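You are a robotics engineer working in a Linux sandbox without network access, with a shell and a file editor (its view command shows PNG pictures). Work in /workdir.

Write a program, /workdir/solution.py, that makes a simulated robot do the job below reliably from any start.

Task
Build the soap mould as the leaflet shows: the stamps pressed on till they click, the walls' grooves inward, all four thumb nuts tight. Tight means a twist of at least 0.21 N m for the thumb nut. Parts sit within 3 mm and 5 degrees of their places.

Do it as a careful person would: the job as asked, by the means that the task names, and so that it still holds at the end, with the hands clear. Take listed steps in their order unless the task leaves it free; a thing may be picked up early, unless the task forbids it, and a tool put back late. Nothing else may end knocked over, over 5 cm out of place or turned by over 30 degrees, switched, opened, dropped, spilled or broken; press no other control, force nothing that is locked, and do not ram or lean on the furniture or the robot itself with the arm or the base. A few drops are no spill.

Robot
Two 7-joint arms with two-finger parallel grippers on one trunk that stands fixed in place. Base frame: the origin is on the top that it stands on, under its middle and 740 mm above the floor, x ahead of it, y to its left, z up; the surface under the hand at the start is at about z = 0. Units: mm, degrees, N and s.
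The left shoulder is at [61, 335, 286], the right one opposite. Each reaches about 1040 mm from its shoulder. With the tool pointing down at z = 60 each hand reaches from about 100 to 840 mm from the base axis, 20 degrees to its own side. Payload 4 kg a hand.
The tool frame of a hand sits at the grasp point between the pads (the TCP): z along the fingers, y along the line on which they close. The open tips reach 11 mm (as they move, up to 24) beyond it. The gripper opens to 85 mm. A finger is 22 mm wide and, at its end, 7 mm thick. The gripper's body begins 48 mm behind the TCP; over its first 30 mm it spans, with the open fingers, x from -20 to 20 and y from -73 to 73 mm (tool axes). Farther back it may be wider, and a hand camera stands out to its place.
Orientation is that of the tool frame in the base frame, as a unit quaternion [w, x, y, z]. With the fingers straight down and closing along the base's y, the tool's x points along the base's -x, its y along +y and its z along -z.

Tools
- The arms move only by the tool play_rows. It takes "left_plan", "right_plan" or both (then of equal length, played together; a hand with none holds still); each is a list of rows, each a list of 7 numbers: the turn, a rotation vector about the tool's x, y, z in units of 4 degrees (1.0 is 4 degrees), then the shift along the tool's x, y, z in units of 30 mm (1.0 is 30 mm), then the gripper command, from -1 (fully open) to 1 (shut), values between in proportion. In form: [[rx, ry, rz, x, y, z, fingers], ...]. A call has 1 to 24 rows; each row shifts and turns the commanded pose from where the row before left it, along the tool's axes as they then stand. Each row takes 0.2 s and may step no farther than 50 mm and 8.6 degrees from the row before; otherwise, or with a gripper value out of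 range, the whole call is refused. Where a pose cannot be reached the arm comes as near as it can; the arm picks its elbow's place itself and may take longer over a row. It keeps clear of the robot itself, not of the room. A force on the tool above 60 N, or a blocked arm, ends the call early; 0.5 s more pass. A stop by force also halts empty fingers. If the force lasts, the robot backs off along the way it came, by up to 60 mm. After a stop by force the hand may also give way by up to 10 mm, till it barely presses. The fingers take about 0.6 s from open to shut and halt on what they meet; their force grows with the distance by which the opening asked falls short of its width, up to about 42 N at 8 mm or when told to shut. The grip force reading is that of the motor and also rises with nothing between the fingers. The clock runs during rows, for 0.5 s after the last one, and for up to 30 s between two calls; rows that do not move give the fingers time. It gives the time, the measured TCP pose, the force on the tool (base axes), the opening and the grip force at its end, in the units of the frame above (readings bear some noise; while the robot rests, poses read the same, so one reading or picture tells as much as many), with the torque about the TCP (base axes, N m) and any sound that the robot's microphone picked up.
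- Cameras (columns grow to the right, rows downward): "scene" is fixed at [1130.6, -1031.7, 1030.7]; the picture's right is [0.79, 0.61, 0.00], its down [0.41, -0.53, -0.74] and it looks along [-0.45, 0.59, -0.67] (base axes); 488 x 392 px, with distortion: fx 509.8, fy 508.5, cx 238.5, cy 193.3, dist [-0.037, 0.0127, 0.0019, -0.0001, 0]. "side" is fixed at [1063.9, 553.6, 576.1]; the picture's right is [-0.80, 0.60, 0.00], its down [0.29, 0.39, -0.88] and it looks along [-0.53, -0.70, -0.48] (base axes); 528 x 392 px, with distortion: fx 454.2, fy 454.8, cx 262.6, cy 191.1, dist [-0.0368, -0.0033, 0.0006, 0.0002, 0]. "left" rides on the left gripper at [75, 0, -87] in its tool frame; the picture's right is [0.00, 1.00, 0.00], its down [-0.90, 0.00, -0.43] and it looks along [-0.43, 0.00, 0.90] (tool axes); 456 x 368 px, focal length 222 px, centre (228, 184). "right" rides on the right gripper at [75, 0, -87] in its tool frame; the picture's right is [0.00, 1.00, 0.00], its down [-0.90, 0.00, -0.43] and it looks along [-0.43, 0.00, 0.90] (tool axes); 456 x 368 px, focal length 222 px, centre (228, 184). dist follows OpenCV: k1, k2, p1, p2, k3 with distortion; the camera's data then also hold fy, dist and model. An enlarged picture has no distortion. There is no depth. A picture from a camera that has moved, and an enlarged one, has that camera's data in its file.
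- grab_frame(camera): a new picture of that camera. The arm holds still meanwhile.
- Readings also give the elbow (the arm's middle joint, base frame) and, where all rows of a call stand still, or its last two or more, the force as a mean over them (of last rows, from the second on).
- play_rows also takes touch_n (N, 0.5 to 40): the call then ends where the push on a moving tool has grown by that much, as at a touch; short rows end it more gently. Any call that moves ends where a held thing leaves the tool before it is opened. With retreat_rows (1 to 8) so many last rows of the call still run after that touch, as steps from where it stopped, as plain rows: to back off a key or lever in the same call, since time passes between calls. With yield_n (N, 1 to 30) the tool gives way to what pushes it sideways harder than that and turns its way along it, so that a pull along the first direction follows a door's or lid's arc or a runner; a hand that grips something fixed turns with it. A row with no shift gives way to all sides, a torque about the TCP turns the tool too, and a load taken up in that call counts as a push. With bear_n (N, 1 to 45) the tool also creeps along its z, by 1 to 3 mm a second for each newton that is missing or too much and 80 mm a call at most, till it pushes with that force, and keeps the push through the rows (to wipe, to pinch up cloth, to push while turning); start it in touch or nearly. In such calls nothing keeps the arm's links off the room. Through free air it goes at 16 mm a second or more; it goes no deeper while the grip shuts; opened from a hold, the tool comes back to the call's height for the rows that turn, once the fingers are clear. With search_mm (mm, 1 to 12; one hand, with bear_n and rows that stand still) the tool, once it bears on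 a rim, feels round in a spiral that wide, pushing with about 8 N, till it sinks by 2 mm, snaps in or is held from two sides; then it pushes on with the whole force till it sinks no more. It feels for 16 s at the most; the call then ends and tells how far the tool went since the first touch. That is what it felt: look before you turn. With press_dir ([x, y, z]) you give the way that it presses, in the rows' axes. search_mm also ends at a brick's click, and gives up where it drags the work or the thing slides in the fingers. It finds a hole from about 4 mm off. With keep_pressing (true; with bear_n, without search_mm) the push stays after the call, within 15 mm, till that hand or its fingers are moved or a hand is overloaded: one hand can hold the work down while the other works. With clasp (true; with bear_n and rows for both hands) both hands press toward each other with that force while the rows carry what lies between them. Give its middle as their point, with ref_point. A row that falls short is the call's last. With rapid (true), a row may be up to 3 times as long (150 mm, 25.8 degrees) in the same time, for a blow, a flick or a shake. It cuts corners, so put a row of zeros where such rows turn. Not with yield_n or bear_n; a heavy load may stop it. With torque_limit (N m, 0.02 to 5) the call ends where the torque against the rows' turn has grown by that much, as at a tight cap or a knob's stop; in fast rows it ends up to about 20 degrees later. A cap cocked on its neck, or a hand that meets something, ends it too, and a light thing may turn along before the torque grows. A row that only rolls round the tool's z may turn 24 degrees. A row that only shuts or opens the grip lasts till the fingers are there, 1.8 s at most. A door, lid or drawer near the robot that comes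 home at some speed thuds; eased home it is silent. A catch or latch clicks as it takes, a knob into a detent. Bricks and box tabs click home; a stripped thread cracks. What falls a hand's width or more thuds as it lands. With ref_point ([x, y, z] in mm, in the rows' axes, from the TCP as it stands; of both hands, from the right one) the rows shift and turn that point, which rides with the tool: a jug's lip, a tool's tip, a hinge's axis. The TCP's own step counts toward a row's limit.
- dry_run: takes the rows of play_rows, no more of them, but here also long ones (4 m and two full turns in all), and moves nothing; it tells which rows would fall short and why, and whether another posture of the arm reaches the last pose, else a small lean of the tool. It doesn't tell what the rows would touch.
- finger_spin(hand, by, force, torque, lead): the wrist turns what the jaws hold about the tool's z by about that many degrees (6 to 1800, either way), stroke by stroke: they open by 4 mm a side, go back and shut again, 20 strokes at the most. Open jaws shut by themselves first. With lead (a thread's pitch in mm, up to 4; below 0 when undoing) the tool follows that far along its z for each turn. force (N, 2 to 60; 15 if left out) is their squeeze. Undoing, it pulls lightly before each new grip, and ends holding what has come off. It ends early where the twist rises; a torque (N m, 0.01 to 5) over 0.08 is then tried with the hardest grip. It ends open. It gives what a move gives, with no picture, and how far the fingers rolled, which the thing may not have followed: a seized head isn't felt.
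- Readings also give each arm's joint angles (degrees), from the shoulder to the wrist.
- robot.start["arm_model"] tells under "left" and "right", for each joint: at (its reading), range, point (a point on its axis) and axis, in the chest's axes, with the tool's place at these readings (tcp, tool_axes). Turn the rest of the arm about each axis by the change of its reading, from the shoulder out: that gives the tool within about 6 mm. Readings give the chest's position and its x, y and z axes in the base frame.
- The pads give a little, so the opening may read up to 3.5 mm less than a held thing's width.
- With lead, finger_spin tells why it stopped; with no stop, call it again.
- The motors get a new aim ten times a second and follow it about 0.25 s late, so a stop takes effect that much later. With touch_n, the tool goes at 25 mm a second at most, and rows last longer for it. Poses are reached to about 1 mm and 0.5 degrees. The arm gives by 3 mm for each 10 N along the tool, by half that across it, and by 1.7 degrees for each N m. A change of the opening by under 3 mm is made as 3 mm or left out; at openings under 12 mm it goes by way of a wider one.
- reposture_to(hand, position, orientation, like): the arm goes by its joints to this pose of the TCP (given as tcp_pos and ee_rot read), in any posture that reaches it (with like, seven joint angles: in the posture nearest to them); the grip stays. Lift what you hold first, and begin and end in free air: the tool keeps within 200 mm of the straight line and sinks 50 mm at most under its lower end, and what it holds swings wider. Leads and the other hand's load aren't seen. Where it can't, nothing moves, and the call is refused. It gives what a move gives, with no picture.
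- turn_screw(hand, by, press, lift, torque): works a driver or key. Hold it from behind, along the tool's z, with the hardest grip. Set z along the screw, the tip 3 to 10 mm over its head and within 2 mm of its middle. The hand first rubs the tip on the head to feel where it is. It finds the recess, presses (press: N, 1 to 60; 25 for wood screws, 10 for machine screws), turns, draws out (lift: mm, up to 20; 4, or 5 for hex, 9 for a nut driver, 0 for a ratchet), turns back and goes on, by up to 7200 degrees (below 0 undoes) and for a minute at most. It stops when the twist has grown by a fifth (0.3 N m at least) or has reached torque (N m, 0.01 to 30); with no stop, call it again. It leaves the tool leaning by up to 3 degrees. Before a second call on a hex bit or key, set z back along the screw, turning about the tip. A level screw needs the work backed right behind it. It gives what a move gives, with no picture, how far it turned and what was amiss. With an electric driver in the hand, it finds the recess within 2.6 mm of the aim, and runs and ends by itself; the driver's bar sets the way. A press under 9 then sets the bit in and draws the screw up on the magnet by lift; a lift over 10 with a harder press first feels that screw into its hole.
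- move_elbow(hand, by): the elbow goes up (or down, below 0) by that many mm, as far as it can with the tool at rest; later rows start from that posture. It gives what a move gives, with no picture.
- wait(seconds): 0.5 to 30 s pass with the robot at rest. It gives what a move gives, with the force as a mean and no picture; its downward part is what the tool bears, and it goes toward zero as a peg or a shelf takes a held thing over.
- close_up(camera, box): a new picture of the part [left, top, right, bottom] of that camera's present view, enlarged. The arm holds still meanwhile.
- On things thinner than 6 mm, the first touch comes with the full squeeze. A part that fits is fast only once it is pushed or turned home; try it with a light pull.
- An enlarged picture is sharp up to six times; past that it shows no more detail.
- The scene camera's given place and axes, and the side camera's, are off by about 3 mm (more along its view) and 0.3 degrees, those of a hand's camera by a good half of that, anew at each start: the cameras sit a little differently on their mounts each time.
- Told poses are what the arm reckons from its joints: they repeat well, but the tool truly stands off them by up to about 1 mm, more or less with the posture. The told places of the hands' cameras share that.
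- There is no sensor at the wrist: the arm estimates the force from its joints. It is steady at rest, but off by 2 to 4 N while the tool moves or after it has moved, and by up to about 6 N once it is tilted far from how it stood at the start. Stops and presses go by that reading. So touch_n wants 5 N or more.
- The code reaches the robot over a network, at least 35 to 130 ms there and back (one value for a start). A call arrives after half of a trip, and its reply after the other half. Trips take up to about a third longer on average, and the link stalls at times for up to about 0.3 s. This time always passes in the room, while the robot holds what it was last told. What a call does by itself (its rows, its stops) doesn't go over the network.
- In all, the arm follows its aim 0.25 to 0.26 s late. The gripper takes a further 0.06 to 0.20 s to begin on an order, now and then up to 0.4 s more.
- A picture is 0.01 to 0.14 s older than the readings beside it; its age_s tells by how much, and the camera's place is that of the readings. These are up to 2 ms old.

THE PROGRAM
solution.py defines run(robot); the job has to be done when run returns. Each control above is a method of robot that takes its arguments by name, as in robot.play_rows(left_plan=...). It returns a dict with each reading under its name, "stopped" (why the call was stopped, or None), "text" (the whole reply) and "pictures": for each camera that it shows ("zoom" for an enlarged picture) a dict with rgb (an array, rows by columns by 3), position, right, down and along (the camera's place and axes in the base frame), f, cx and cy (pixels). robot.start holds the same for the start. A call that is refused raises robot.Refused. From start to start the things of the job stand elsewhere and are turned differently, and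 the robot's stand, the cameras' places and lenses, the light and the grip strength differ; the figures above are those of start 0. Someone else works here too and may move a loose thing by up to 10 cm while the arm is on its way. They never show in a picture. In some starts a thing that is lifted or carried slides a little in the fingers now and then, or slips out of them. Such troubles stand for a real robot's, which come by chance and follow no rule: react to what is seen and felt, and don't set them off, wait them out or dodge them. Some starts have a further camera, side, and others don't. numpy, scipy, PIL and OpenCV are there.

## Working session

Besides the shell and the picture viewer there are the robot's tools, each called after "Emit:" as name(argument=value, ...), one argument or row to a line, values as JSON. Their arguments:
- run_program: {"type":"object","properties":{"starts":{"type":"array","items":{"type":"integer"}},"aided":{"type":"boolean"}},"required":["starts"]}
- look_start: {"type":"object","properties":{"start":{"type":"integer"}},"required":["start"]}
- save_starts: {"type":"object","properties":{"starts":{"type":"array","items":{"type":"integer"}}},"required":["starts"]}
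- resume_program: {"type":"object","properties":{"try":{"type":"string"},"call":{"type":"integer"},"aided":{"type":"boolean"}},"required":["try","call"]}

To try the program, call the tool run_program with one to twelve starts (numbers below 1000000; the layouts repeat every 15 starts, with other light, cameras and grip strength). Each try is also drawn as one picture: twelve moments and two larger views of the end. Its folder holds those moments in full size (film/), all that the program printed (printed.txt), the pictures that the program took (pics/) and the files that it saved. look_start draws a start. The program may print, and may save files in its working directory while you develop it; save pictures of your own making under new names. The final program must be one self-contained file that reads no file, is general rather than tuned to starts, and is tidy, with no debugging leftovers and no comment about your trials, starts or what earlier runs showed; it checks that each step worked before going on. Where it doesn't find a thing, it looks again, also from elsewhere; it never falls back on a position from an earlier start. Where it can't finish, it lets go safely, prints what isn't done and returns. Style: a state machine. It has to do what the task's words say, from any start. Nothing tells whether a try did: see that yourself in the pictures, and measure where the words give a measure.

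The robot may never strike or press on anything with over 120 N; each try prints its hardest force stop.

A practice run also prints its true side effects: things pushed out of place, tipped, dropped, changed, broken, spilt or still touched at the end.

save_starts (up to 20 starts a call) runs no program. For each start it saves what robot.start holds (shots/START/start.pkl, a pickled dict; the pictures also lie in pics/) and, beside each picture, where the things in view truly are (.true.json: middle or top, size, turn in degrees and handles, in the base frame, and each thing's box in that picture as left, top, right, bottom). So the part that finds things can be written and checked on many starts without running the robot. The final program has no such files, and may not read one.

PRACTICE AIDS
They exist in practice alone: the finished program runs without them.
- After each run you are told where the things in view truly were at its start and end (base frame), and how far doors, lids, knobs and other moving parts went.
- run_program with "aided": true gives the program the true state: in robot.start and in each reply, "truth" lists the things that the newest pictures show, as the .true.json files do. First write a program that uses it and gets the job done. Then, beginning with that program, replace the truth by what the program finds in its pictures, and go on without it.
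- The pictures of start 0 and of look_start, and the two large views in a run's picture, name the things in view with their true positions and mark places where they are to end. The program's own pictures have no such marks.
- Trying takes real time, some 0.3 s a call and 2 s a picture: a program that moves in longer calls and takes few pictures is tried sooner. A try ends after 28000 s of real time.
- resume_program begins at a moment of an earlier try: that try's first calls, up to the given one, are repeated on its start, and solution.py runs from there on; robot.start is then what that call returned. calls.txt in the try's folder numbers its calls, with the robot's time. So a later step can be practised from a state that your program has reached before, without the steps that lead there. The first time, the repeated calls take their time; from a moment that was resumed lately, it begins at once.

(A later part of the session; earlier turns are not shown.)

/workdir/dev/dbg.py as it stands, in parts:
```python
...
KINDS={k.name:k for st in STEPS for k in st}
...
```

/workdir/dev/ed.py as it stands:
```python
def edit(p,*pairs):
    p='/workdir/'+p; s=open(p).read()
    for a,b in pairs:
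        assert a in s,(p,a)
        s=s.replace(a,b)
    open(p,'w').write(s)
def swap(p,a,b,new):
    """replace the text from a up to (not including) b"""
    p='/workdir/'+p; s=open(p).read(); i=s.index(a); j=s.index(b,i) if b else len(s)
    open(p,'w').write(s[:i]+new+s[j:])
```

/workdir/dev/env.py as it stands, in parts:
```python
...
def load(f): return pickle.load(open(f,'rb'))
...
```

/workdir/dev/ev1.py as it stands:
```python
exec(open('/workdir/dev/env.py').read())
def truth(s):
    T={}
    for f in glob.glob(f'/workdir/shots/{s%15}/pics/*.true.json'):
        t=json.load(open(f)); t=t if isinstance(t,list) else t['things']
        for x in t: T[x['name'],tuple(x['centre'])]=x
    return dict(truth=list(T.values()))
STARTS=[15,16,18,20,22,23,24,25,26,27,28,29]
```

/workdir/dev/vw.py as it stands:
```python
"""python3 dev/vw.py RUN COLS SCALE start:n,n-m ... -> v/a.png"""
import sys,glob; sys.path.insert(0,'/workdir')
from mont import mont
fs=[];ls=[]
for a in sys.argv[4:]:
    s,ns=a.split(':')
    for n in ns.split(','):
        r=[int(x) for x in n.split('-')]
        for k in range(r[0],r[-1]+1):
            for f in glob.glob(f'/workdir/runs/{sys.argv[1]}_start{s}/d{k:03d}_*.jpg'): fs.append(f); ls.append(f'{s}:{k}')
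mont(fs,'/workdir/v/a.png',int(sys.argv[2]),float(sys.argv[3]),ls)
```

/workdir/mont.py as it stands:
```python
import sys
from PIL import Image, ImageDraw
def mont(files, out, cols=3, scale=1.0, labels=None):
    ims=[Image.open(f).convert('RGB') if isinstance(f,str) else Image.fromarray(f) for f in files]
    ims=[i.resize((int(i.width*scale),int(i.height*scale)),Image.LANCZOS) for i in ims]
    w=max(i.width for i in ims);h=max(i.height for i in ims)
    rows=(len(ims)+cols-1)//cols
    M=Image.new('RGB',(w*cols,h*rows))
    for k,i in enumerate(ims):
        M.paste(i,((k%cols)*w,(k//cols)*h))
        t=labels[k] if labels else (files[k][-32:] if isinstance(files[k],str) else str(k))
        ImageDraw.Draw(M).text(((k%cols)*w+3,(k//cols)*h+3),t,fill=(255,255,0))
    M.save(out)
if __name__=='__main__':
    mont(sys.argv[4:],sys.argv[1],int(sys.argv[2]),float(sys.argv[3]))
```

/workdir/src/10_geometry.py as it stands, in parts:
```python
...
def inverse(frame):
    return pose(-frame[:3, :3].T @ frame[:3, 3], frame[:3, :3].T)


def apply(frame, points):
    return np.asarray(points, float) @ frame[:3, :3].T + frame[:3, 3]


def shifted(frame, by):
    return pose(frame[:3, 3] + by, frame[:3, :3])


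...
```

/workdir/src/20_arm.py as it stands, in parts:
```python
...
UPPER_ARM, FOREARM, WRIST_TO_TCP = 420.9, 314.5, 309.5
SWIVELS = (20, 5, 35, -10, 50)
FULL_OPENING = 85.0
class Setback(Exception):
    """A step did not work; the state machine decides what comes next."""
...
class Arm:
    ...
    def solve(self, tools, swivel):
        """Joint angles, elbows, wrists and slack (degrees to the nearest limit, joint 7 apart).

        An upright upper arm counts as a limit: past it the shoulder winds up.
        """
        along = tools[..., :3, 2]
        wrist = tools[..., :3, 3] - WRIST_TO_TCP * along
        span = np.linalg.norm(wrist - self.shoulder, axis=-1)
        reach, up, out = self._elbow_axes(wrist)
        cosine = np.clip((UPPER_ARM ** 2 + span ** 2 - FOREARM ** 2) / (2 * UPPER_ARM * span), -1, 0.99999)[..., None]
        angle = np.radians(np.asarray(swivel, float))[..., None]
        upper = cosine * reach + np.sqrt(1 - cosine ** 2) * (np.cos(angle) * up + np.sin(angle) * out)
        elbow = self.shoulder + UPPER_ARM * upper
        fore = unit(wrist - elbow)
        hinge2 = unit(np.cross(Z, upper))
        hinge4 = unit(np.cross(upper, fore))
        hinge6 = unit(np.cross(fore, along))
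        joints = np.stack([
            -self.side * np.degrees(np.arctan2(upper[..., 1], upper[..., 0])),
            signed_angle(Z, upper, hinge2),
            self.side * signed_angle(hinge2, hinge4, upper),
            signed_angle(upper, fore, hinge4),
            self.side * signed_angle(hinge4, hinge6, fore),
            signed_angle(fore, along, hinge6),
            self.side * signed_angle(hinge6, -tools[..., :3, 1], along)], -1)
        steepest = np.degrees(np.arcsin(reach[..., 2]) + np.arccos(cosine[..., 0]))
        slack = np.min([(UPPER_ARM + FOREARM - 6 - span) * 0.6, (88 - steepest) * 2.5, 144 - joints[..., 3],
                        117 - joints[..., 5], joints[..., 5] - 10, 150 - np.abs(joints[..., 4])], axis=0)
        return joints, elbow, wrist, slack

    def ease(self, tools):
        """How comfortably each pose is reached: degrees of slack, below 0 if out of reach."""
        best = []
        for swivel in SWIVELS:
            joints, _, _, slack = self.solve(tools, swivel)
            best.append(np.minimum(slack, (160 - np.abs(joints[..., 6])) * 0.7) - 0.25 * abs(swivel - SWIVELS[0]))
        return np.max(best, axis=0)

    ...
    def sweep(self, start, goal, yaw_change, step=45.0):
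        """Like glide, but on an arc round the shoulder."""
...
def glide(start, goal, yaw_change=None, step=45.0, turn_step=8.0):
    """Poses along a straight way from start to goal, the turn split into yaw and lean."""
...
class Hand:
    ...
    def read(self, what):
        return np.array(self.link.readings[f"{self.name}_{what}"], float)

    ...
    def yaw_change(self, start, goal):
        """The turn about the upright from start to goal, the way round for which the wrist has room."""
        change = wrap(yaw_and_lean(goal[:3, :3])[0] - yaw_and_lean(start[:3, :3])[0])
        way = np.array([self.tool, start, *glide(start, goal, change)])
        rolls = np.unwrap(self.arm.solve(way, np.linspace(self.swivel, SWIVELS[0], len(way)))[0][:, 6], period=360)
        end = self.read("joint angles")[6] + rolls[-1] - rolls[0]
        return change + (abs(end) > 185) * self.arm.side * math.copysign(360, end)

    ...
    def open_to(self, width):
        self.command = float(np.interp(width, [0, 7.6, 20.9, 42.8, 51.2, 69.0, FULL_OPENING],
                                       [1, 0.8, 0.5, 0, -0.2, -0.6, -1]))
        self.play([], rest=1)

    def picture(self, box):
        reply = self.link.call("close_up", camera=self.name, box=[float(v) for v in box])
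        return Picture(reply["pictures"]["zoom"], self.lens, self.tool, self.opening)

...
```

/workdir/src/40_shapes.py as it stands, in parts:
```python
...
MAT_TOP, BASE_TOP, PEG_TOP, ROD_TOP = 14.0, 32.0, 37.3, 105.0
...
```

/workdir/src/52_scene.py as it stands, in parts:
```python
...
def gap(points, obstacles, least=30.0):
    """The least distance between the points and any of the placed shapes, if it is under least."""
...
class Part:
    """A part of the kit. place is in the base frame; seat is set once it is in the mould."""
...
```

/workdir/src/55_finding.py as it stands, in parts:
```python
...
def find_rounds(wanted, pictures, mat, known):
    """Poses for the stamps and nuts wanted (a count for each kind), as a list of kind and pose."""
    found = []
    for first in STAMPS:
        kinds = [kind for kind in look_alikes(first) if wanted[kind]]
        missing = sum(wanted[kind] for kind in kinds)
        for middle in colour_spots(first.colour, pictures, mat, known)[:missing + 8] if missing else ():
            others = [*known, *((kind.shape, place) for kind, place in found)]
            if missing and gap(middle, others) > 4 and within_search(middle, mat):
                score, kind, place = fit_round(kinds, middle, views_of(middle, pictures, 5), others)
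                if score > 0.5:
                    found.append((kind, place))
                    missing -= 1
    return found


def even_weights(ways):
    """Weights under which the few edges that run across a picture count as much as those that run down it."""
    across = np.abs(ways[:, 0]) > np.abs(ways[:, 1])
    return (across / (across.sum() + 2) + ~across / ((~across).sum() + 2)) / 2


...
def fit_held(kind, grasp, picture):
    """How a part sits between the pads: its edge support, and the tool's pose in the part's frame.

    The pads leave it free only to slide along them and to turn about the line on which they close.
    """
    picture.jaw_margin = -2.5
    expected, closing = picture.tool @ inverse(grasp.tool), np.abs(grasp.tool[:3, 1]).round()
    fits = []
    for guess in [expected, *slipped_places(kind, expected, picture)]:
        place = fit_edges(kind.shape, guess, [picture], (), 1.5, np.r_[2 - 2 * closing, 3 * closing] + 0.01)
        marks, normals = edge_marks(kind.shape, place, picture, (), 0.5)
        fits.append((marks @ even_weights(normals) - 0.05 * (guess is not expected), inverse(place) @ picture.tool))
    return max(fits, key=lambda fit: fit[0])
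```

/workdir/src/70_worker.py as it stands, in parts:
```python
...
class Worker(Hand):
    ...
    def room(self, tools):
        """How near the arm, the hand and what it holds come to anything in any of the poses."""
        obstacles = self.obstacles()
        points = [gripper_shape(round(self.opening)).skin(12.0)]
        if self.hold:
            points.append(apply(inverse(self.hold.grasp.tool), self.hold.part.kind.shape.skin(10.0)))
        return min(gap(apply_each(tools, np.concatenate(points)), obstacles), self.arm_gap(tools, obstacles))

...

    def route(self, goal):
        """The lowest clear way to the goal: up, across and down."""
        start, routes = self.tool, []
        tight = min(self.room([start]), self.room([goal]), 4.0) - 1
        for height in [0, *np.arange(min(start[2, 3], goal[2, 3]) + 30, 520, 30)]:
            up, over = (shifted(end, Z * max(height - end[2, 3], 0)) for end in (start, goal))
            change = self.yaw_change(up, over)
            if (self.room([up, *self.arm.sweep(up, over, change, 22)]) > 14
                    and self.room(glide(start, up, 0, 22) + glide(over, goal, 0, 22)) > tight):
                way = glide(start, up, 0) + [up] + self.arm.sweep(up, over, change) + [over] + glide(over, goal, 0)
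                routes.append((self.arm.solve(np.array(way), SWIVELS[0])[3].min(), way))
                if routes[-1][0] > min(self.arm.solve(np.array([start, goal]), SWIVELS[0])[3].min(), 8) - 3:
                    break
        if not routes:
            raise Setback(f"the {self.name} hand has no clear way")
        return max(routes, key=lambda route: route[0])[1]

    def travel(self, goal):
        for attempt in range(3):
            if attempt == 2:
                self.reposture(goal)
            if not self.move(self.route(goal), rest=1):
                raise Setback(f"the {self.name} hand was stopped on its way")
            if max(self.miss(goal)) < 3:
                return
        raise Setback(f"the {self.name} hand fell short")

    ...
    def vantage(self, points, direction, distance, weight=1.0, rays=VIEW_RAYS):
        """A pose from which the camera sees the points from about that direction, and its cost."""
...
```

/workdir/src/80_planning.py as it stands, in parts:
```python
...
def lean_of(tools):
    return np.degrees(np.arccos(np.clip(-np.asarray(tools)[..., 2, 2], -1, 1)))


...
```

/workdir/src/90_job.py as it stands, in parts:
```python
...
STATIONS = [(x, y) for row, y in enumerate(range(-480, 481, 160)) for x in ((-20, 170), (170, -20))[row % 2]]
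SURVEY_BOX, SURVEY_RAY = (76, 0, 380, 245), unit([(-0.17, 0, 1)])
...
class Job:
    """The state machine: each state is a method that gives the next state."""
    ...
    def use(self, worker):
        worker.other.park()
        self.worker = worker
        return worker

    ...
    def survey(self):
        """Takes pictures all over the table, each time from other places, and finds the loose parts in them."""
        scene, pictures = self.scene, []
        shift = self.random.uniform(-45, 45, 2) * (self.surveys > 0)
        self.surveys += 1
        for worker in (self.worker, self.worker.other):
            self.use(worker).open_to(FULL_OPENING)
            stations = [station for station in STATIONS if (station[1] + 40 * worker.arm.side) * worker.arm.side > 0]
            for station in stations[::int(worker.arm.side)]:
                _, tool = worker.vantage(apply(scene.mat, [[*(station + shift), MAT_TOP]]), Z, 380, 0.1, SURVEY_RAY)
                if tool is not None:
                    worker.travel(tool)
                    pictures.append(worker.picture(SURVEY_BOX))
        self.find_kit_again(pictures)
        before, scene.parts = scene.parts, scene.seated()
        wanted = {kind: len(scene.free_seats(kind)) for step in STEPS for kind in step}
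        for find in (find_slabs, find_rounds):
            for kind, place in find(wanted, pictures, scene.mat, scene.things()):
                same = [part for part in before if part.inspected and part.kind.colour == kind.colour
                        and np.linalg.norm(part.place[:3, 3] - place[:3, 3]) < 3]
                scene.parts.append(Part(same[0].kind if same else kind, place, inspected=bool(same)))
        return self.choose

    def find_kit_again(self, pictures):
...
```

```bash
cd /workdir; cat /tmp/a2.out | cut -c1-250; grep -v "held d\|aim_at\|look_at_mould\|\] carry\|\] pick" runs/021_start19/log.txt | cut -c1-210 | sed -n '5,200p'
```

```text
15 9 9 bad [] missed [('mint soap stamp', array([223.,  73.,  14.]), 47)] 18 28
16 9 10 bad [] missed [] 19 36
18 9 10 bad [] missed [] 17 30
20 9 10 bad [('long divider', np.float64(20.2))] missed [('long divider', array([  1., 170.,  35.]), 0)] 14 24
22 9 10 bad [] missed [] 17 21
23 9 10 bad [] missed [] 16 17
24 9 10 bad [] missed [] 17 27
25 9 10 bad [] missed [] 38 31
26 9 9 bad [] missed [] 15 28
27 9 10 bad [] missed [] 18 19
28 9 10 bad [] missed [] 15 20
29 9 10 bad [] missed [] 16 29
[27 t53 r104 c3] survey  left
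    found 9 of 9 clamp b [  2. 300.  29.] 2; short w [   2. -176.   37.] 1; short w [   2. -232.   37.] 0; cross d [  2. 210.  35.] 0; long wa [  18. -295.   37.] 0; cross d [  2. 249.  34.] 2; long wa [  47. -
    found 10 of 10 honey s [184.  14.  20.] 2; honey s [149. -83.  21.] 5; thumb n [137. 308.  23.] 5; thumb n [112. 203.  23.] 6; thumb n [184. 338.  23.] 6; thumb n [209. 249.  23.] 3; mint st [ 176. -201.   
[62 t103 r276 c43] inspect long wall right
    inspect d[2, 3, 4, 5] long wall 0.87 [  18.2 -295.5   36.2] tilt 0 yaw 179.9
    pick ('right', 'grasp [ 4.   0.  27.3] from 0 w21 c0', 'open', np.float64(37.0), 'lean', 0)
[77 t158 r381 c45] insert long wall right
    fitted [0. 0. 0.] []
    enter True 0.0 [-5.96 -8.34] [ 0.09 -0.25 -7.15  0.02  0.56  0.02] [-1.3 -0.2 -1. ]
    lower True [0.01 0.64 0.33 0.26 0.45 0.02] [-2.1 -1.1  1. ]
[92 t182 r470 c47] confirm long wall right
    confirm d[13, 14] support 0.86/759 [-86.   -0.7  54.3] tilt 0 yaw -90.1
[97 t192 r490 c47] inspect long wall right
    inspect d[15, 16, 17, 18] long wall 0.87 [  48.1 -374.6   36.4] tilt 0 yaw -2.1
    pick ('right', 'grasp [-4.  -0.  27.3] from 0 w21 c0', 'open', np.float64(37.0), 'lean', 0)
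[112 t215 r549 c49] insert long wall right
    fitted [0. 0. 0.] [[0.8, 0.1, 0.0]]
    enter True 0.0 [-5.75 -5.83] [ 0.12  0.08 -5.79  0.02  0.02  0.09] [-1.3  0.  -1.4]
    lower True [ 0.09 -0.31 -1.13  0.02 -0.44  0.08] [-1.2  1.4  3.7]
[127 t239 r643 c51] confirm long wall right
    confirm d[26, 27] support 0.87/752 [86.9 -0.8 54.2] tilt 0 yaw 90.0
[132 t249 r663 c51] inspect short wall right
    inspect d[28, 29, 30, 31] short wall 0.91 [   3.5 -176.5   36.4] tilt 0 yaw -180.0
    pick ('right', 'grasp [ 4.   0.  27.5] from 0 w12 c0', 'open', np.float64(28.0), 'lean', 0)
[146 t266 r708 c52] insert short wall right
    fitted [-0.2   0.53  0.08] [[0.6, -0.0, 0.0], [-0.4, -0.3, -0.1]]
    enter True 0.0 [-5.98 -5.66] [ 0.38 -0.2  -5.82 -0.04 -0.12  0.09] [-1.6 -0.5  0.2]
    lower True [-0.02 -0.25  0.25 -0.04 -0.13  0.09] [-1.5  0.   2.1]
[161 t288 r789 c54] confirm short wall right
    confirm d[39, 40] support 0.87/301 [-0.3 88.2 54.6] tilt 0 yaw -179.8
[166 t294 r803 c54] inspect short wall right
    inspect d[41, 42, 43, 44] short wall 0.92 [   3.3 -232.1   36.4] tilt 0 yaw 179.9
    pick ('right', 'grasp [ 4.   0.  27.5] from 0 w12 c0', 'open', np.float64(28.0), 'lean', 0)
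[183 t318 r860 c55] insert short wall right
    fitted [ 0.08 -0.4   0.15] [[0.8, 0.1, 0.3], [0.6, -0.0, -0.0], [-0.2, -0.2, 0.0]]
    enter True 0.0 [-5.33 -5.63] [-0.72  0.06 -5.48  0.    0.11 -0.01] [-1.8  0.4  0.1]
    lower True [ 0.11  0.46  0.16 -0.01  0.1   0.1 ] [-2.6  0.1  4.7]
[199 t344 r950 c57] confirm short wall right
    confirm d[52, 53] support 0.82/314 [  0.1 -87.9  53.9] tilt 0 yaw 0.2
[204 t351 r964 c57] inspect long divider right
    inspect d[54, 55] long divider 0.81 [  1.6 170.3  34.7] tilt 0 yaw 0.0
    pick ('right', 'grasp [-4. -0. 26.] from 0 w4 c0', 'open', np.float64(20.0), 'lean', 0)
[216 t370 r1013 c58] insert long divider right
    fitted [0.16 0.05 0.07] [[0.2, -0.1, 0.2], [0.1, 0.3, 0.1], [0.6, -0.1, -0.0], [-0.1, 0.0, -0.1]]
    enter True 0.0 [-5.78 -5.42] [-0.57 -0.04 -5.6  -0.07 -0.13 -0.07] [-1.8  1.4 -0.9]
    lower True [ 0.11  0.41 -0.28 -0.03  0.42  0.09] [-1.3  0.9  0.5]
[231 t394 r1088 c60] confirm long divider right
    confirm d[63, 64] support 0.78/375 [-0.7  0.4 53. ] tilt 0 yaw 90.1
[236 t401 r1104 c60] inspect cross divider right
    inspect d[65, 66] cross divider 0.88 [  1.8 210.1  35.1] tilt 1 yaw 180.0
    pick ('right', 'grasp [24.  0. 26.] from 0 w4 c6', 'open', np.float64(20.0), 'lean', 1)
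[248 t421 r1151 c62] insert cross divider right
    fitted [0.29 0.01 0.16] [[0.3, 0.0, 0.2], [0.1, 0.1, 0.2], [0.5, -0.4, 0.1], [-0.1, -0.0, -0.1], [0.3, 0.5, 0.1]]
    enter True 0.0 [-6.92 -5.61] [ 0.31  0.36 -6.26  0.23 -0.47 -0.09] [-1.1 -0.6 -0.7]
    lower True [-0.01  0.23  0.42  0.15 -0.26 -0.08] [-0.9 -0.6  3.2]
[263 t442 r1227 c64] confirm cross divider right
    confirm d[74, 75] support 0.92/265 [ -0.5 -27.9  53.2] tilt 0 yaw 0.0
[268 t450 r1244 c64] inspect cross divider right
    inspect d[76, 77] cross divider 0.91 [  1.1 249.9  34.9] tilt 1 yaw 180.0
    pick ('right', 'grasp [24.  0. 26.] from 0 w4 c6', 'open', np.float64(20.0), 'lean', 1)
[283 t474 r1303 c67] insert cross divider right
    fitted [0.47 0.02 0.18] [[0.3, -0.0, 0.2], [0.1, 0.1, 0.2], [0.5, -0.5, 0.0], [0.0, 0.1, -0.1], [0.2, 0.6, 0.2]]
    enter True 0.0 [-5.09 -5.76] [ 0.36 -0.04 -5.43  0.14  0.25  0.25] [-0.6  0.  -0.6]
    lower True [-0.32  0.56  0.29 -0.07 -0.31 -0.2 ] [-1.  -0.5  3.7]
[298 t495 r1383 c68] confirm cross divider right
    confirm d[85, 86] support 0.93/265 [ 0.2 27.9 53.2] tilt 0 yaw -0.1
[303 t502 r1399 c68] inspect clamp bar right
    inspect d[87, 88] clamp bar 0.81 [  0.5 299.9  30.2] tilt 1 yaw -0.0
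    pick ('right', 'grasp [-4.  -0.  18.4] from 0 w36 c0', 'open', np.float64(52.0), 'lean', 1)
[315 t521 r1448 c69] hand_over clamp bar right
    meet grasp [ 24.   -0.  -18.4] from 180 w36 c0 ('[   0. -130.  200.] tilt 93 yaw -14.2', array([92.43, 87.48]))
[330 t555 r1548 c71] insert clamp bar left
    fitted [0. 0. 0.] [[0.0, 0.0, 0.0], [0.2, 0.2, 0.2], [0.2, -0.1, 0.0], [0.0, 0.1, -0.0], [0.1, -0.2, 0.0]]
    enter False 0.0 [-1.7  -0.29] [ 1.09 -0.68 -1.   -0.03 -0.4   0.  ] [ 0.  -1.3  0.8]
    enter True 0.9 [-4.53 -4.76] [-0.2   0.21 -4.65 -0.12  0.04  0.24] [-0.7  0.6 -0.6]
    lower True [ 0.23 -0.34 -2.02  0.02  0.61 -0.34] [-1.4  0.5  2.2]
[353 t592 r1698 c74] confirm clamp bar left
    confirm d[102, 103] support 0.88/513 [  1.  107.8  83.2] tilt 0 yaw -0.3
[358 t602 r1717 c74] inspect clamp bar left
    inspect d[104, 105] clamp bar 0.84 [  2.1 364.5  29.9] tilt 180 yaw 0.0
    pick ('left', 'grasp [ 24.   -0.  -18.4] from 180 w36 c6', 'open', np.float64(52.0), 'lean', 0)
[371 t623 r1772 c75] hand_over clamp bar left
    meet grasp [-4.   0.  18.4] from 0 w36 c0 ('[  0.   0. 200.] tilt 87 yaw 172.2', array([92.1 , 87.43]))
[387 t660 r1880 c77] insert clamp bar right
    fitted [0. 0. 0.] [[-0.0, 0.1, 0.2], [0.0, 0.0, 0.0], [0.4, -0.1, 0.0], [-0.1, -0.1, -0.1], [-0.0, -0.3, -0.0]]
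    enter True 0.0 [-5.51 -5.67] [ 0.69 -0.32 -5.59 -0.07  0.03  0.11] [-0.9  0.5  0.6]
    lower True [ 0.08 -0.15 -0.9   0.23 -0.5   0.11] [-0.4  0.7  3.2]
[403 t685 r1965 c79] confirm clamp bar right
    confirm d[117, 118] support 0.91/451 [  -0.3 -107.7   82.2] tilt 1 yaw -0.1
[408 t694 r1985 c79] inspect thumb nut right
    inspect d[119, 120, 121] thumb nut 0.89 [136.2 307.8  23.4] tilt 1 yaw -141.1
    pick ('left', 'grasp [ 0.   0.  19.1] from 0 w28 c3', 'open', np.float64(44.0), 'lean', 1)
[426 t730 r2072 c81] insert thumb nut left
    enter True 0.0 [-5.39 -5.48] [ 0.64  0.3  -5.44 -0.16  0.03 -0.15] [-1.2  1.5 -0.5]
    lower True [ 0.06  0.    0.12 -0.16  0.08 -0.15] [-0.5 -0.7  3. ]
[441 t751 r2165 c83] tighten thumb nut left
      450 finger_spin fingers rolled: 900.0|strokes: 6 
      451 finger_spin fingers rolled: 720.0|strokes: 5 
      452 finger_spin fingers rolled: 552.0|strokes: 6|stopped: the twist at the wrist rose to the torque asked for 
[454 t952 r3653 c84] confirm thumb nut left
    confirm d[130, 131] support 0.89/228 [ 89.3 108.3  98.8] tilt 0 yaw 120.0
[459 t959 r3668 c84] inspect thumb nut left
    inspect d[132, 133, 134] thumb nut 0.88 [112.4 203.2  23.6] tilt 0 yaw -4.0
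    pick ('left', 'grasp [ 0.   0.  19.1] from 0 w28 c3', 'open', np.float64(44.0), 'lean', 0)
[476 t987 r3737 c86] insert thumb nut left
    enter True 0.0 [-6.08 -5.95] [ 0.13 -0.36 -6.01  0.13 -0.15 -0.4 ] [ 0.4 -0.7 -1.1]
    lower True [-0.02 -0.29  0.11 -0.06  0.    0.02] [-0.9 -1.5  2.7]
[491 t1006 r3808 c87] tighten thumb nut left
      500 finger_spin fingers rolled: 900.0|strokes: 6 
      501 finger_spin fingers rolled: 720.0|strokes: 5 
      502 finger_spin fingers rolled: 543.0|strokes: 6|stopped: the twist at the wrist rose to the torque asked for 
[504 t1207 r5117 c88] confirm thumb nut left
    confirm d[143, 144] support 0.85/228 [ -89.1 -108.1   98.1] tilt 0 yaw 105.0
[509 t1214 r5131 c88] inspect thumb nut left
    inspect d[145, 146, 147] thumb nut 0.86 [184.9 337.   23.5] tilt 0 yaw 28.4
    pick ('left', 'grasp [ 0.   0.  19.1] from 0 w28 c3', 'open', np.float64(44.0), 'lean', 0)
  SETBACK the thumb nut is not where it was
[519 t1231 r5176 c90] recover thumb nut left
[525 t1243 r5198 c90] survey thumb nut left
    found 0 of 8 
    found 8 of 8 honey s [149. -83.  20.] 3; thumb n [210. 249.  23.] 2; honey s [184.  15.  21.] 5; thumb n [ -89. -108.   98.] 0; mint st [ 176. -201.   20.] 2; mint st [ 226. -179.   14.] 39; lavende [ 163. 
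[561 t1298 r5338 c110] inspect thumb nut right
    inspect d[151, 152, 153] thumb nut 0.78 [ -88.6 -107.5   98.3] tilt 1 yaw -138.2
    pick None
  SETBACK the thumb nut leaves no room for the fingers
[568 t1330 r5402 c112] recover thumb nut right
[574 t1343 r5425 c112] survey thumb nut right
    found 0 of 8 
    found 8 of 8 honey s [149. -83.  20.] 1; honey s [184.  14.  20.] 2; thumb n [209. 249.  23.] 2; thumb n [100. 361.  23.] 1; mint st [ 176. -201.   20.] 3; mint st [ 226. -179.   14.] 38; lavende [ 163. -15
[609 t1395 r5555 c131] inspect thumb nut left
    inspect d[156, 157, 158] thumb nut 0.78 [ 99.9 360.2  22.5] tilt 1 yaw 4.0
    pick ('left', 'grasp [ 0.   0.  19.1] from 0 w28 c3', 'open', np.float64(44.0), 'lean', 1)
[623 t1438 r5651 c133] insert thumb nut left
    enter True 0.0 [-5.39 -5.4 ] [-0.17  0.63 -5.4  -0.1  -0.07 -0.08] [-1.3 -0.3 -0.1]
    lower True [ 0.05 -0.13 -0.54  0.26  0.17 -0.08] [-1.   0.1  3.1]
[637 t1456 r5724 c134] tighten thumb nut left
      644 finger_spin fingers rolled: 920.0|strokes: 6 
      645 finger_spin fingers rolled: 720.0|strokes: 5 
      646 finger_spin fingers rolled: 501.0|strokes: 5|stopped: the twist at the wrist rose to the torque asked for 
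[648 t1644 r6933 c135] confirm thumb nut left
    confirm d[167, 168] support 0.87/226 [-89.6 108.2  97.8] tilt 0 yaw 105.0
[653 t1651 r6949 c135] inspect thumb nut left
    inspect d[169, 170, 171] thumb nut 0.89 [209.4 249.2  23.2] tilt 0 yaw 75.0
    pick ('left', 'grasp [ 1.4  0.  21.1] from 15 w28 c8', 'open', np.float64(44.0), 'lean', 15)
[667 t1679 r7027 c141] insert thumb nut left
    enter True 0.0 [-5.96 -6.05] [ 0.02 -0.51 -6.01 -0.06  0.12  0.06] [ 0.  -0.7  0.4]
    lower True [-0.23 -0.13 -0.49  0.04  0.25  0.  ] [-0.5 -0.6  3.5]
[682 t1701 r7123 c143] tighten thumb nut left
      691 finger_spin fingers rolled: 920.0|strokes: 6 
      692 finger_spin fingers rolled: 720.0|strokes: 5 
      693 finger_spin fingers rolled: 540.0|strokes: 6|stopped: the twist at the wrist rose to the torque asked for 
[695 t1910 r8432 c143] confirm thumb nut right
    confirm d[180, 181] support 0.79/221 [  89.7 -107.3   98.1] tilt 1 yaw -165.0
[700 t1917 r8449 c143] review thumb nut right
[700 t1917 r8449 c143] tighten thumb nut right
      706 finger_spin fingers rolled: 2.0|strokes: 2|stopped: the twist at the wrist rose to the torque asked for 
[708 t1940 r8559 c144] confirm thumb nut right
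    confirm d[183, 184] support 0.89/226 [ 89.3 108.7  97.8] tilt 0 yaw -135.0
[713 t1946 r8573 c144] tighten thumb nut right
      722 finger_spin fingers rolled: 11.0|strokes: 2|stopped: the twist at the wrist rose to the torque asked for 
[724 t1974 r8712 c144] confirm thumb nut right
    confirm d[186, 187] support 0.72/222 [ -88.2 -107.5   98.3] tilt 1 yaw -150.0
[729 t1981 r8727 c144] tighten thumb nut right
      736 finger_spin fingers rolled: 1.0|strokes: 2|stopped: the twist at the wrist rose to the torque asked for 
[738 t2006 r8857 c144] confirm thumb nut right
    confirm d[189, 190] support 0.90/227 [  89.3 -107.4   98. ] tilt 0 yaw -90.0
[743 t2013 r8873 c144] tighten thumb nut right
      749 finger_spin fingers rolled: 1.0|strokes: 2|stopped: the twist at the wrist rose to the torque asked for 
[751 t2036 r8995 c145] confirm thumb nut right
    confirm d[192, 193] support 0.87/225 [-89.  108.8  97.9] tilt 0 yaw -120.0
[756 t2042 r9011 c145] review thumb nut right
[756 t2042 r9011 c145] finish thumb nut right
```

```bash
cd /workdir; cut -c1-330 runs/021_start26/log.txt | grep -v "look_at_mould\|found 9 of\|enter True\|lower True" | sed -n '1,42p'; echo; cut -c1-200 runs/021_start23/log.txt | grep -v "found\|look_at_mould\|enter True\|lower True" | sed -n '5,60p'
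```

```text
/workdir/runs/021_start26 {'max_setbacks': 2, 'dump': 1, 'only_nuts': 1}
[0 t0 r0 c0] find_mould  right
    cal right [-0.28  0.77  0.47  0.03  0.07 -0.09] [0.51 0.29 0.04 0.   0.   0.09] [0.04 0.08]
    cal left [-2.73  1.74 -0.58 -0.08 -0.04  0.03] [0.14 0.94 0.24 0.   0.01 0.25] [0.   0.04]
[28 t56 r112 c3] survey  left
    found 10 of 10 honey s [240.  52.   8.] 5; thumb n [232.  -2.  12.] 16; thumb n [231.  -2.  15.] 17; thumb n [248. 150.   4.] 179; thumb n [126. 214.  24.] 6; thumb n [207. 334.  25.] 8; mint st [202. -77.  21.] 3; mint st [ 189. -333.   20.] 2; lavende [ 146. -104.   20.] 3; lavende [ 221. -401.   13.] 33
[64 t106 r283 c41] inspect thumb nut right
    inspect d[2, 3, 4] thumb nut 0.58 [231.4  -1.4  12.2] tilt 23 yaw 158.3
[72 t153 r361 c42] pick thumb nut left
    pick None
  SETBACK the thumb nut leaves no room for the fingers
[72 t153 r362 c43] recover thumb nut left
[79 t168 r389 c43] survey thumb nut left
    found 10 of 10 honey s [240.  52.   6.] 3; honey s [232.  -1.   5.] 5; thumb n [248. 150.   5.] 177; thumb n [240.  53.   8.] 9; thumb n [231.  -1.  10.] 10; thumb n [207. 335.  24.] 2; mint st [202. -76.  19.] 3; mint st [ 189. -333.   20.] 3; lavende [ 146. -103.   19.] 3; lavende [ 220. -401.   15.] 35
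[116 t221 r534 c78] inspect thumb nut right
    inspect d[6, 7, 8] thumb nut 0.73 [248.2 149.5   4.4] tilt 180 yaw -41.8
[124 t266 r611 c80] pick thumb nut left
    pick ('left', 'grasp [  0.    0.  -20.6] from 180 w28 c12', 'open', np.float64(44.0), 'lean', 0)
    aim_at d[9] support 0.72/161 [248.5 149.7   4.4] tilt 180 yaw -176.8
[130 t281 r645 c81] carry thumb nut left
      held d10 0.81 [0.07 0.41 0.1 ] 
[131 t281 r646 c82] hand_over thumb nut left
    meet grasp [ 0.   0.  16.4] from 0 w28 c0 ('[ 110. -130.  200.] tilt 98 yaw -41.5', array([81.78, 98.06]))
      132 play_rows heard: thud|stopped in row 16 (left hand): the held thing left the tool; the commanded pose is now the measured one 
  SETBACK the thumb nut left the fingers
[132 t286 r662 c82] recover thumb nut left
[139 t299 r688 c82] survey thumb nut left
    found 10 of 10 honey s [240.  52.   6.] 3; honey s [232.  -2.   6.] 4; honey s [240.  53.   7.] 2; thumb n [172. -65.  20.] 3; thumb n [232. 206.  15.] 86; thumb n [126. 213.  24.] 5; mint st [202. -76.  20.] 2; mint st [ 189. -332.   20.] 3; lavende [ 146. -103.   20.] 1; lavende [ 220. -401.   15.] 35
[174 t351 r827 c114] inspect thumb nut right
    inspect d[12, 13, 14] thumb nut 0.80 [172.4 -65.5  18.5] tilt 180 yaw 105.3
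[181 t392 r901 c116] pick thumb nut right
    pick ('right', 'grasp [  0.    0.  -20.6] from 180 w28 c12', 'open', np.float64(44.0), 'lean', 0)
    aim_at d[15] support 0.80/158 [172.5 -65.6  18.6] tilt 180 yaw 0.3
[187 t405 r935 c116] carry thumb nut right
      held d16 0.90 [ 0.26  0.01 -0.07] 
[188 t405 r936 c117] hand_over thumb nut right
    meet grasp [ 0.   0.  16.4] from 0 w28 c0 ('[110. 130. 200.] tilt 93 yaw 171.5', array([86.9 , 93.13]))
      held d17 0.82 [-0.05  0.13 -0.13] 
    aim_at d[18] support 0.81/109 [110.6 130.9 200.6] tilt 93 yaw -16.5
    aim_at d[19] support 0.85/105 [111.1 131.2 200.2] tilt 93 yaw -16.4
[204 t441 r1051 c118] carry thumb nut left
      held d20 0.86 [0.27 0.6  0.09] 

[26 t55 r109 c3] survey  left
  SETBACK the left hand has no clear way
[39 t76 r150 c3] recover  left
[45 t89 r173 c3] survey  left
[80 t145 r339 c54] inspect long wall right
    inspect d[2, 3, 4, 5] long wall 0.89 [  17.3 -295.8   36.2] tilt 0 yaw 180.0
[88 t188 r418 c54] pick long wall right
    pick ('right', 'grasp [ 4.   0.  27.3] from 0 w21 c0', 'open', np.float64(37.0), 'lean', 0)
    aim_at d[6] support 0.90/216 [  17.6 -296.    36.4] tilt 0 yaw 179.9
[94 t200 r451 c55] carry long wall right
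      held d7 0.66 [-0.   -0.06  0.45] 
[95 t200 r453 c55] insert long wall right
      held d8 0.68 [0.05 0.17 0.14] 
    fitted [0. 0. 0.] []
      held d10 0.68 [ 0.11 -0.46 -0.12] 
      held d11 0.66 [-0.17  0.81  0.32] 
      held d12 0.67 [ 0.13 -0.71  0.1 ] 
[110 t226 r550 c58] confirm long wall right
    confirm d[13, 14] support 0.87/746 [-86.8  -0.   54.8] tilt 0 yaw -90.0
[116 t237 r576 c58] inspect long wall right
    inspect d[15, 16, 17, 18] long wall 0.82 [  17.5 -416.2   20.6] tilt 82 yaw 19.9
[124 t250 r604 c58] pick long wall right
    pick ('right', 'grasp [-44. -13.   0.] from 90 w45 c12', 'open', np.float64(61.0), 'lean', 9)
    aim_at d[19] support 0.80/134 [  17.5 -416.6   20. ] tilt 82 yaw 19.9
[130 t263 r639 c59] carry long wall right
      held d20 0.43 [-0.08  0.09  0.39] 
  SETBACK the long wall is not clearly seen in the fingers
[131 t263 r640 c60] recover long wall right
[139 t280 r698 c62] survey long wall right
  SETBACK the left hand has no clear way
```

```bash
cd /workdir; python3 dev/vw.py 021 3 0.9 26:2-4,9-10 23:20; grep -v "look_at_mould\|found 9 of\|enter True\|lower True\|held d\|aim_at" runs/021_start26/log.txt | cut -c1-300 | sed -n '38,70p'; grep "meet\|SLIP\|pick (" runs/021_start28/log.txt | cut -c1-150
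```

```text
    inspect d[26, 27, 28] thumb nut 0.82 [232.1 206.1  14.3] tilt 90 yaw -21.9
[227 t474 r1156 c121] pick thumb nut left
    pick ('left', 'grasp [17.4  0.   4. ] from 90 w28 c14', 'open', np.float64(44.0), 'lean', 0)
[233 t487 r1187 c123] carry thumb nut left
[234 t487 r1189 c123] hand_over thumb nut left
    meet grasp [ 0.   0.  16.4] from 0 w28 c0 ('[ 110. -130.  200.] tilt 36 yaw 85.7', array([54.15, 36.04]))
[249 t519 r1288 c124] carry thumb nut right
[250 t519 r1290 c124] insert thumb nut right
[263 t535 r1355 c126] tighten thumb nut right
[263 t535 r1355 c126] inspect thumb nut right
    inspect d[40, 41, 42] thumb nut 0.87 [126.9 213.7  23.7] tilt 1 yaw -16.4
[273 t558 r1401 c127] pick thumb nut left
    pick ('left', 'grasp [ 0.   0.  19.1] from 0 w28 c3', 'open', np.float64(44.0), 'lean', 1)
[279 t570 r1431 c128] carry thumb nut left
[280 t570 r1432 c128] insert thumb nut left
[295 t590 r1496 c130] tighten thumb nut left
  SETBACK no thumb nut is in sight
    pick ('right', 'grasp [ 4.6  0.  21.3] from 30 w30 c12', 'open', np.float64(46.0), 'lean', 30)
    pick ('right', 'grasp [ 0.   0.  18.9] from 0 w30 c3', 'open', np.float64(46.0), 'lean', 0)
    pick ('right', 'grasp [ 0.   0.  18.9] from 0 w30 c3', 'open', np.float64(46.0), 'lean', 0)
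    pick ('right', 'grasp [ 0.   0.  18.9] from 0 w30 c3', 'open', np.float64(46.0), 'lean', 0)
    pick ('right', 'grasp [ 0.   0.  18.9] from 0 w30 c3', 'open', np.float64(46.0), 'lean', 0)
      held d51 0.86 [-0.08  2.43 -0.43] SLIP
    pick ('left', 'grasp [  0.    0.  -18.9] from 180 w30 c3', 'open', np.float64(46.0), 'lean', 0)
    meet grasp [ 0.   0.  18.9] from 0 w30 c0 ('[   0. -130.  200.] tilt 90 yaw -1.6', array([89.76, 89.72]))
```

View /workdir/v/a.png

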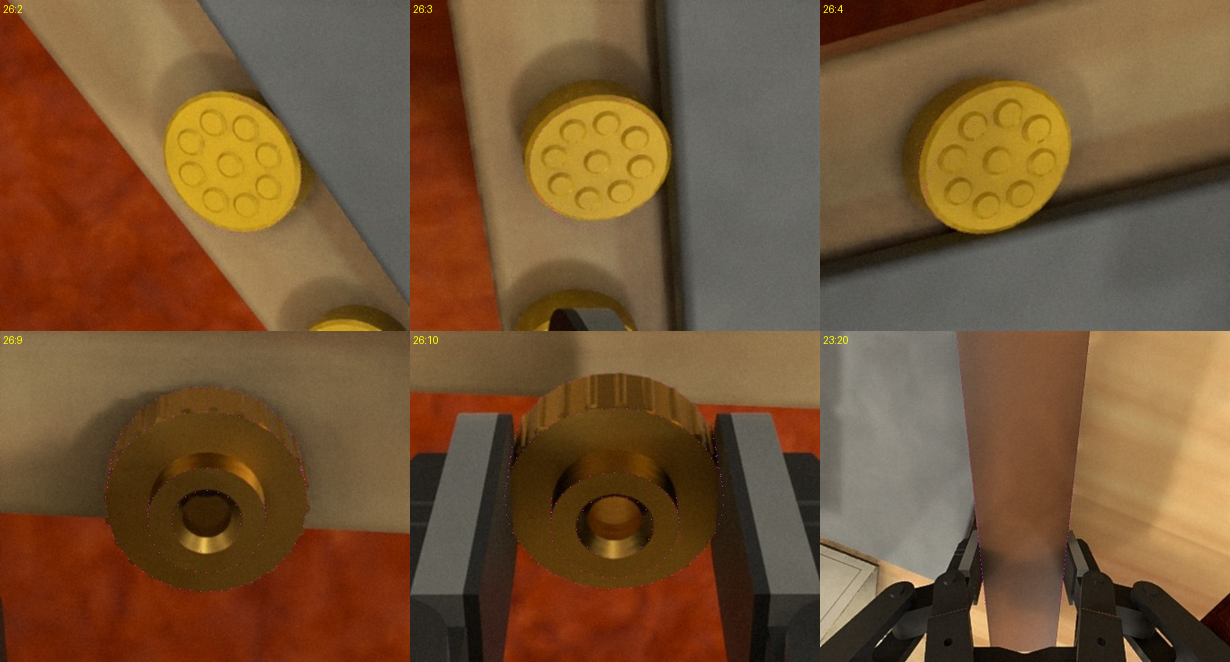

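```bash
cd /workdir; cat > dev/fake.py <<'E'
exec(open('/workdir/dev/ev1.py').read())
class FakeRobot:
    class Refused(Exception): pass
    def __init__(s,layout): s.start=load(f'/workdir/shots/{layout}/start.pkl')
def put(w,T):
    x,y,z,q=Rotation.from_matrix(T[:3,:3]).as_quat(); j,e,_,_=w.arm.solve(T,20)
    w.link.readings.update({f'{w.name}_tcp_pos':T[:3,3],f'{w.name}_ee_rot':[q,x,y,z],f'{w.name}_joint angles':j,f'{w.name}_elbow':e})
def fake(s,parts=True):
    job=Job(FakeRobot(s%15)); d=load(glob.glob(f'/workdir/runs/020_start{s}/p*_survey.pkl')[0])
    job.scene.mat=job.scene.kit=d['mat']
    if parts: job.scene.parts=[Part(KINDS[k],T) for k,T in load(f'/workdir/dev/found_020_{s}.pkl')]
    for w in job.workers: put(w,w.rest_pose)
    return job
E
cat > /tmp/a3.py <<'E'
exec(open('/workdir/dev/fake.py').read())
for s in (23,24,15):
  job=fake(s,False); scene=job.scene
  for worker in job.workers:
    stations = [station for station in STATIONS if (station[1] + 40 * worker.arm.side) * worker.arm.side > 0]
    for station in stations[::int(worker.arm.side)]+[None]:
        c, tool = worker.vantage(apply(scene.mat, [[*(station), MAT_TOP]]), Z, 380, 0.1, SURVEY_RAY) if station else (0,worker.rest_pose)
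        if tool is None: print(s,worker.name,station,'none'); continue
        try:
            way=worker.route(tool); sl=worker.arm.solve(np.array(way),20)[3].min()
            if sl<8 or c>25: print(s,worker.name,station,round(c),tool[:3,3].round(),'lean',lean_of(tool).round(),'slack',sl.round(),len(way))
        except Setback as e:
            print(s,worker.name,station,e,worker.tool[:3,3].round(),tool[:3,3].round(),worker.room([worker.tool]),worker.room([tool]),[round(worker.room([t])) for t in worker.arm.sweep(worker.tool,tool,worker.yaw_change(worker.tool,tool))])
        put(worker,tool)
E
timeout 500 python3 -u /tmp/a3.py
```

```text
23 left (170, 480) 10 [141. 578. 274.] lean 24.0 slack -10.0 22
```

```bash
cd /workdir; python3 - <<'E'
from dev.ed import *
edit('src/20_arm.py',
('''        slack = np.min([(UPPER_ARM + FOREARM - 6 - span) * 0.6, (88 - steepest) * 2.5, 144 - joints[..., 3],
                        117 - joints[..., 5], joints[..., 5] - 10, 150 - np.abs(joints[..., 4])], axis=0)
''','''        slack = np.min([(UPPER_ARM + FOREARM - 6 - span) * 0.6, (88 - steepest) * 2.5, 135 - np.abs(joints[..., 0]),
                        144 - joints[..., 3], 150 - np.abs(joints[..., 4]), 117 - joints[..., 5], joints[..., 5] - 10], 0)
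'''))
swap('src/70_worker.py','    def route(self, goal):','    def travel(','''    def route(self, goal):
        """The lowest clear way to the goal that is easy for the arm: up, across or round the shoulder, and down."""
        start, routes = self.tool, []
        tight = min(self.room([start]), self.room([goal]), 4.0) - 1
        easy = min(self.arm.slack([start, goal]), 8) - 3
        for height in [0, *np.arange(min(start[2, 3], goal[2, 3]) + 30, 520, 30)]:
            up, over = (shifted(end, Z * max(height - end[2, 3], 0)) for end in (start, goal))
            change = self.yaw_change(up, over)
            for across in (glide, self.arm.sweep):
                if (self.room([up, *across(up, over, change, 22)]) > 14
                        and self.room(glide(start, up, 0, 22) + glide(over, goal, 0, 22)) > tight):
                    routes.append([*glide(start, up, 0), up, *across(up, over, change), over, *glide(over, goal, 0)])
                    if self.arm.slack(routes[-1]) > easy:
                        return routes[-1]
        if not routes:
            raise Setback(f"the {self.name} hand has no clear way")
        return max(routes, key=self.arm.slack)

''')
edit('src/20_arm.py',('''    def ease(self, tools):''','''    def slack(self, tools):
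        return self.solve(np.asarray(tools), SWIVELS[0])[3].min()

    def ease(self, tools):'''))
swap('src/90_job.py','''        for worker in (self.worker, self.worker.other):
            self.use(worker).open_to(FULL_OPENING)
            stations''','        self.find_kit_again(pictures)','''        spots = apply(scene.mat, [[[*(station + shift), MAT_TOP]] for station in STATIONS])
        costs = {worker: [worker.vantage(spot, Z, 380, 0.1, SURVEY_RAY)[0] + 10 * (spot[0, 1] * worker.arm.side < 0)
                          for spot in spots] for worker in self.workers}
        for worker in (self.worker, self.worker.other):
            self.use(worker).open_to(FULL_OPENING)
            for spot in spots[np.less(costs[worker], costs[worker.other])][::int(worker.arm.side)]:
                worker.travel(worker.vantage(spot, Z, 380, 0.1, SURVEY_RAY)[1])
                pictures.append(worker.picture(SURVEY_BOX))
''')
edit('src/55_finding.py',("                if score > 0.5:\n                    found.append((kind, place))","                if score > 0.5 and gap(place[:3, 3], others) > 2.5:\n                    found.append((kind, place))"),
('''    return (across / (across.sum() + 2) + ~across / ((~across).sum() + 2)) / 2
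''','''    return (across / (across.sum() + 2) + ~across / ((~across).sum() + 2)) / 2
'''),
('''        fits.append((marks @ even_weights(normals) - 0.05 * (guess is not expected), inverse(place) @ picture.tool))
    return max(fits, key=lambda fit: fit[0])
''','''        weights = even_weights(normals)
        fits.append(((marks - 0.4) @ weights - 0.05 * (guess is not expected), inverse(place) @ picture.tool))
    evidence, tool = max(fits, key=lambda fit: fit[0])
    return 0.4 + evidence, tool
'''))
E
cat > /tmp/a3.py <<'E'
exec(open('/workdir/dev/fake.py').read())
for s in (23,24,15,16,28):
  job=fake(s,False); scene=job.scene
  spots = apply(scene.mat, [[[*(station), MAT_TOP]] for station in STATIONS])
  costs = {worker: [worker.vantage(spot, Z, 380, 0.1, SURVEY_RAY)[0] + 10 * (spot[0, 1] * worker.arm.side < 0) for spot in spots] for worker in job.workers}
  print(s,[np.round(c) for c in costs.values()])
  for worker in job.workers:
    for spot in [*spots[np.less(costs[worker], costs[worker.other])][::int(worker.arm.side)],None]:
        c, tool = worker.vantage(spot, Z, 380, 0.1, SURVEY_RAY) if spot is not None else (0,worker.rest_pose)
        try:
            way=worker.route(tool); sl=worker.arm.slack(way)
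            if sl<5 or c>25: print(s,worker.name,round(c),tool[:3,3].round(),'lean',lean_of(tool).round(),'slack',sl.round(),len(way))
        except Setback as e:
            print(s,worker.name,e,worker.tool[:3,3].round(),tool[:3,3].round())
        put(worker,tool)
E
timeout 500 python3 -u /tmp/a3.py; grep "held d" runs/021_start19/log.txt | awk '{printf "%s ",$3}'; echo; grep "held d" runs/021_start28/log.txt | awk '{printf "%s ",$3}'
```

```text
23 [array([25., 24., 20., 19., 12., 14.,  1., 11.,  5.,  5., 10., 10., 14., 10.]), array([ 4.,  9.,  5.,  1.,  1.,  4., 12.,  1., 11., 14., 15., 11., 20., 24.])]
23 left 10 [141. 578. 274.] lean 24.0 slack -10.0 22
24 [array([25., 24., 20., 20., 14., 15.,  1., 11.,  5.,  3.,  9.,  9., 14., 10.]), array([ 5., 10.,  6.,  1.,  1.,  4., 14.,  1., 11., 14., 14., 11., 15., 15.])]
15 [array([24., inf, 25., 19., 15., 20., 15., 11.,  1., 14.,  2.,  1.,  1.,  2.]), array([ 1.,  1.,  1.,  4.,  5.,  1.,  1.,  1., 11.,  4., 19., 14., 19., 21.])]
16 [array([24., 25., 20., 19., 15., 18.,  4.,  1.,  1.,  1.,  1.,  4.,  1.,  1.]), array([ 1.,  4.,  4.,  1.,  1.,  5., 15., 11., 15., 20., 22., 19., 24., 27.])]
28 [array([19., 25., 20., 15., 11., 15.,  4.,  1.,  1.,  1.,  1.,  1.,  1.,  4.]), array([ 4.,  1.,  1.,  2.,  1.,  1., 15., 11., 14., 20., 25., 19., 25., inf])]
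0.66 0.60 0.67 0.55 0.61 0.67 0.62 0.65 0.75 0.53 0.80 0.81 0.84 0.85 0.86 0.76 0.80 0.76 0.79 0.84 0.75 0.76 0.75 0.76 0.84 0.58 0.68 0.70 0.69 0.69 0.68 0.68 0.70 0.70 0.69 0.84 0.74 0.73 0.83 0.80 0.82 0.80 0.80 0.65 0.81 0.79 0.75 0.81 0.82 0.83 0.68 0.89 0.87 0.89 0.89 0.88 0.91 0.91 0.93 0.90 0.92 0.87 0.87 0.88 0.86 0.87 0.87 0.82 0.87 0.85 0.86 
0.80 0.85 0.82 0.87 0.86 0.89 0.92 0.93 0.91 0.91 0.92 0.92 0.93 0.93 0.93 0.93 0.93 0.93 0.91 0.93 0.93 0.93 0.88 0.88 0.86 0.90 0.90 0.89 0.89 0.86 0.88 0.86 0.88 0.90 0.89 0.89 
```

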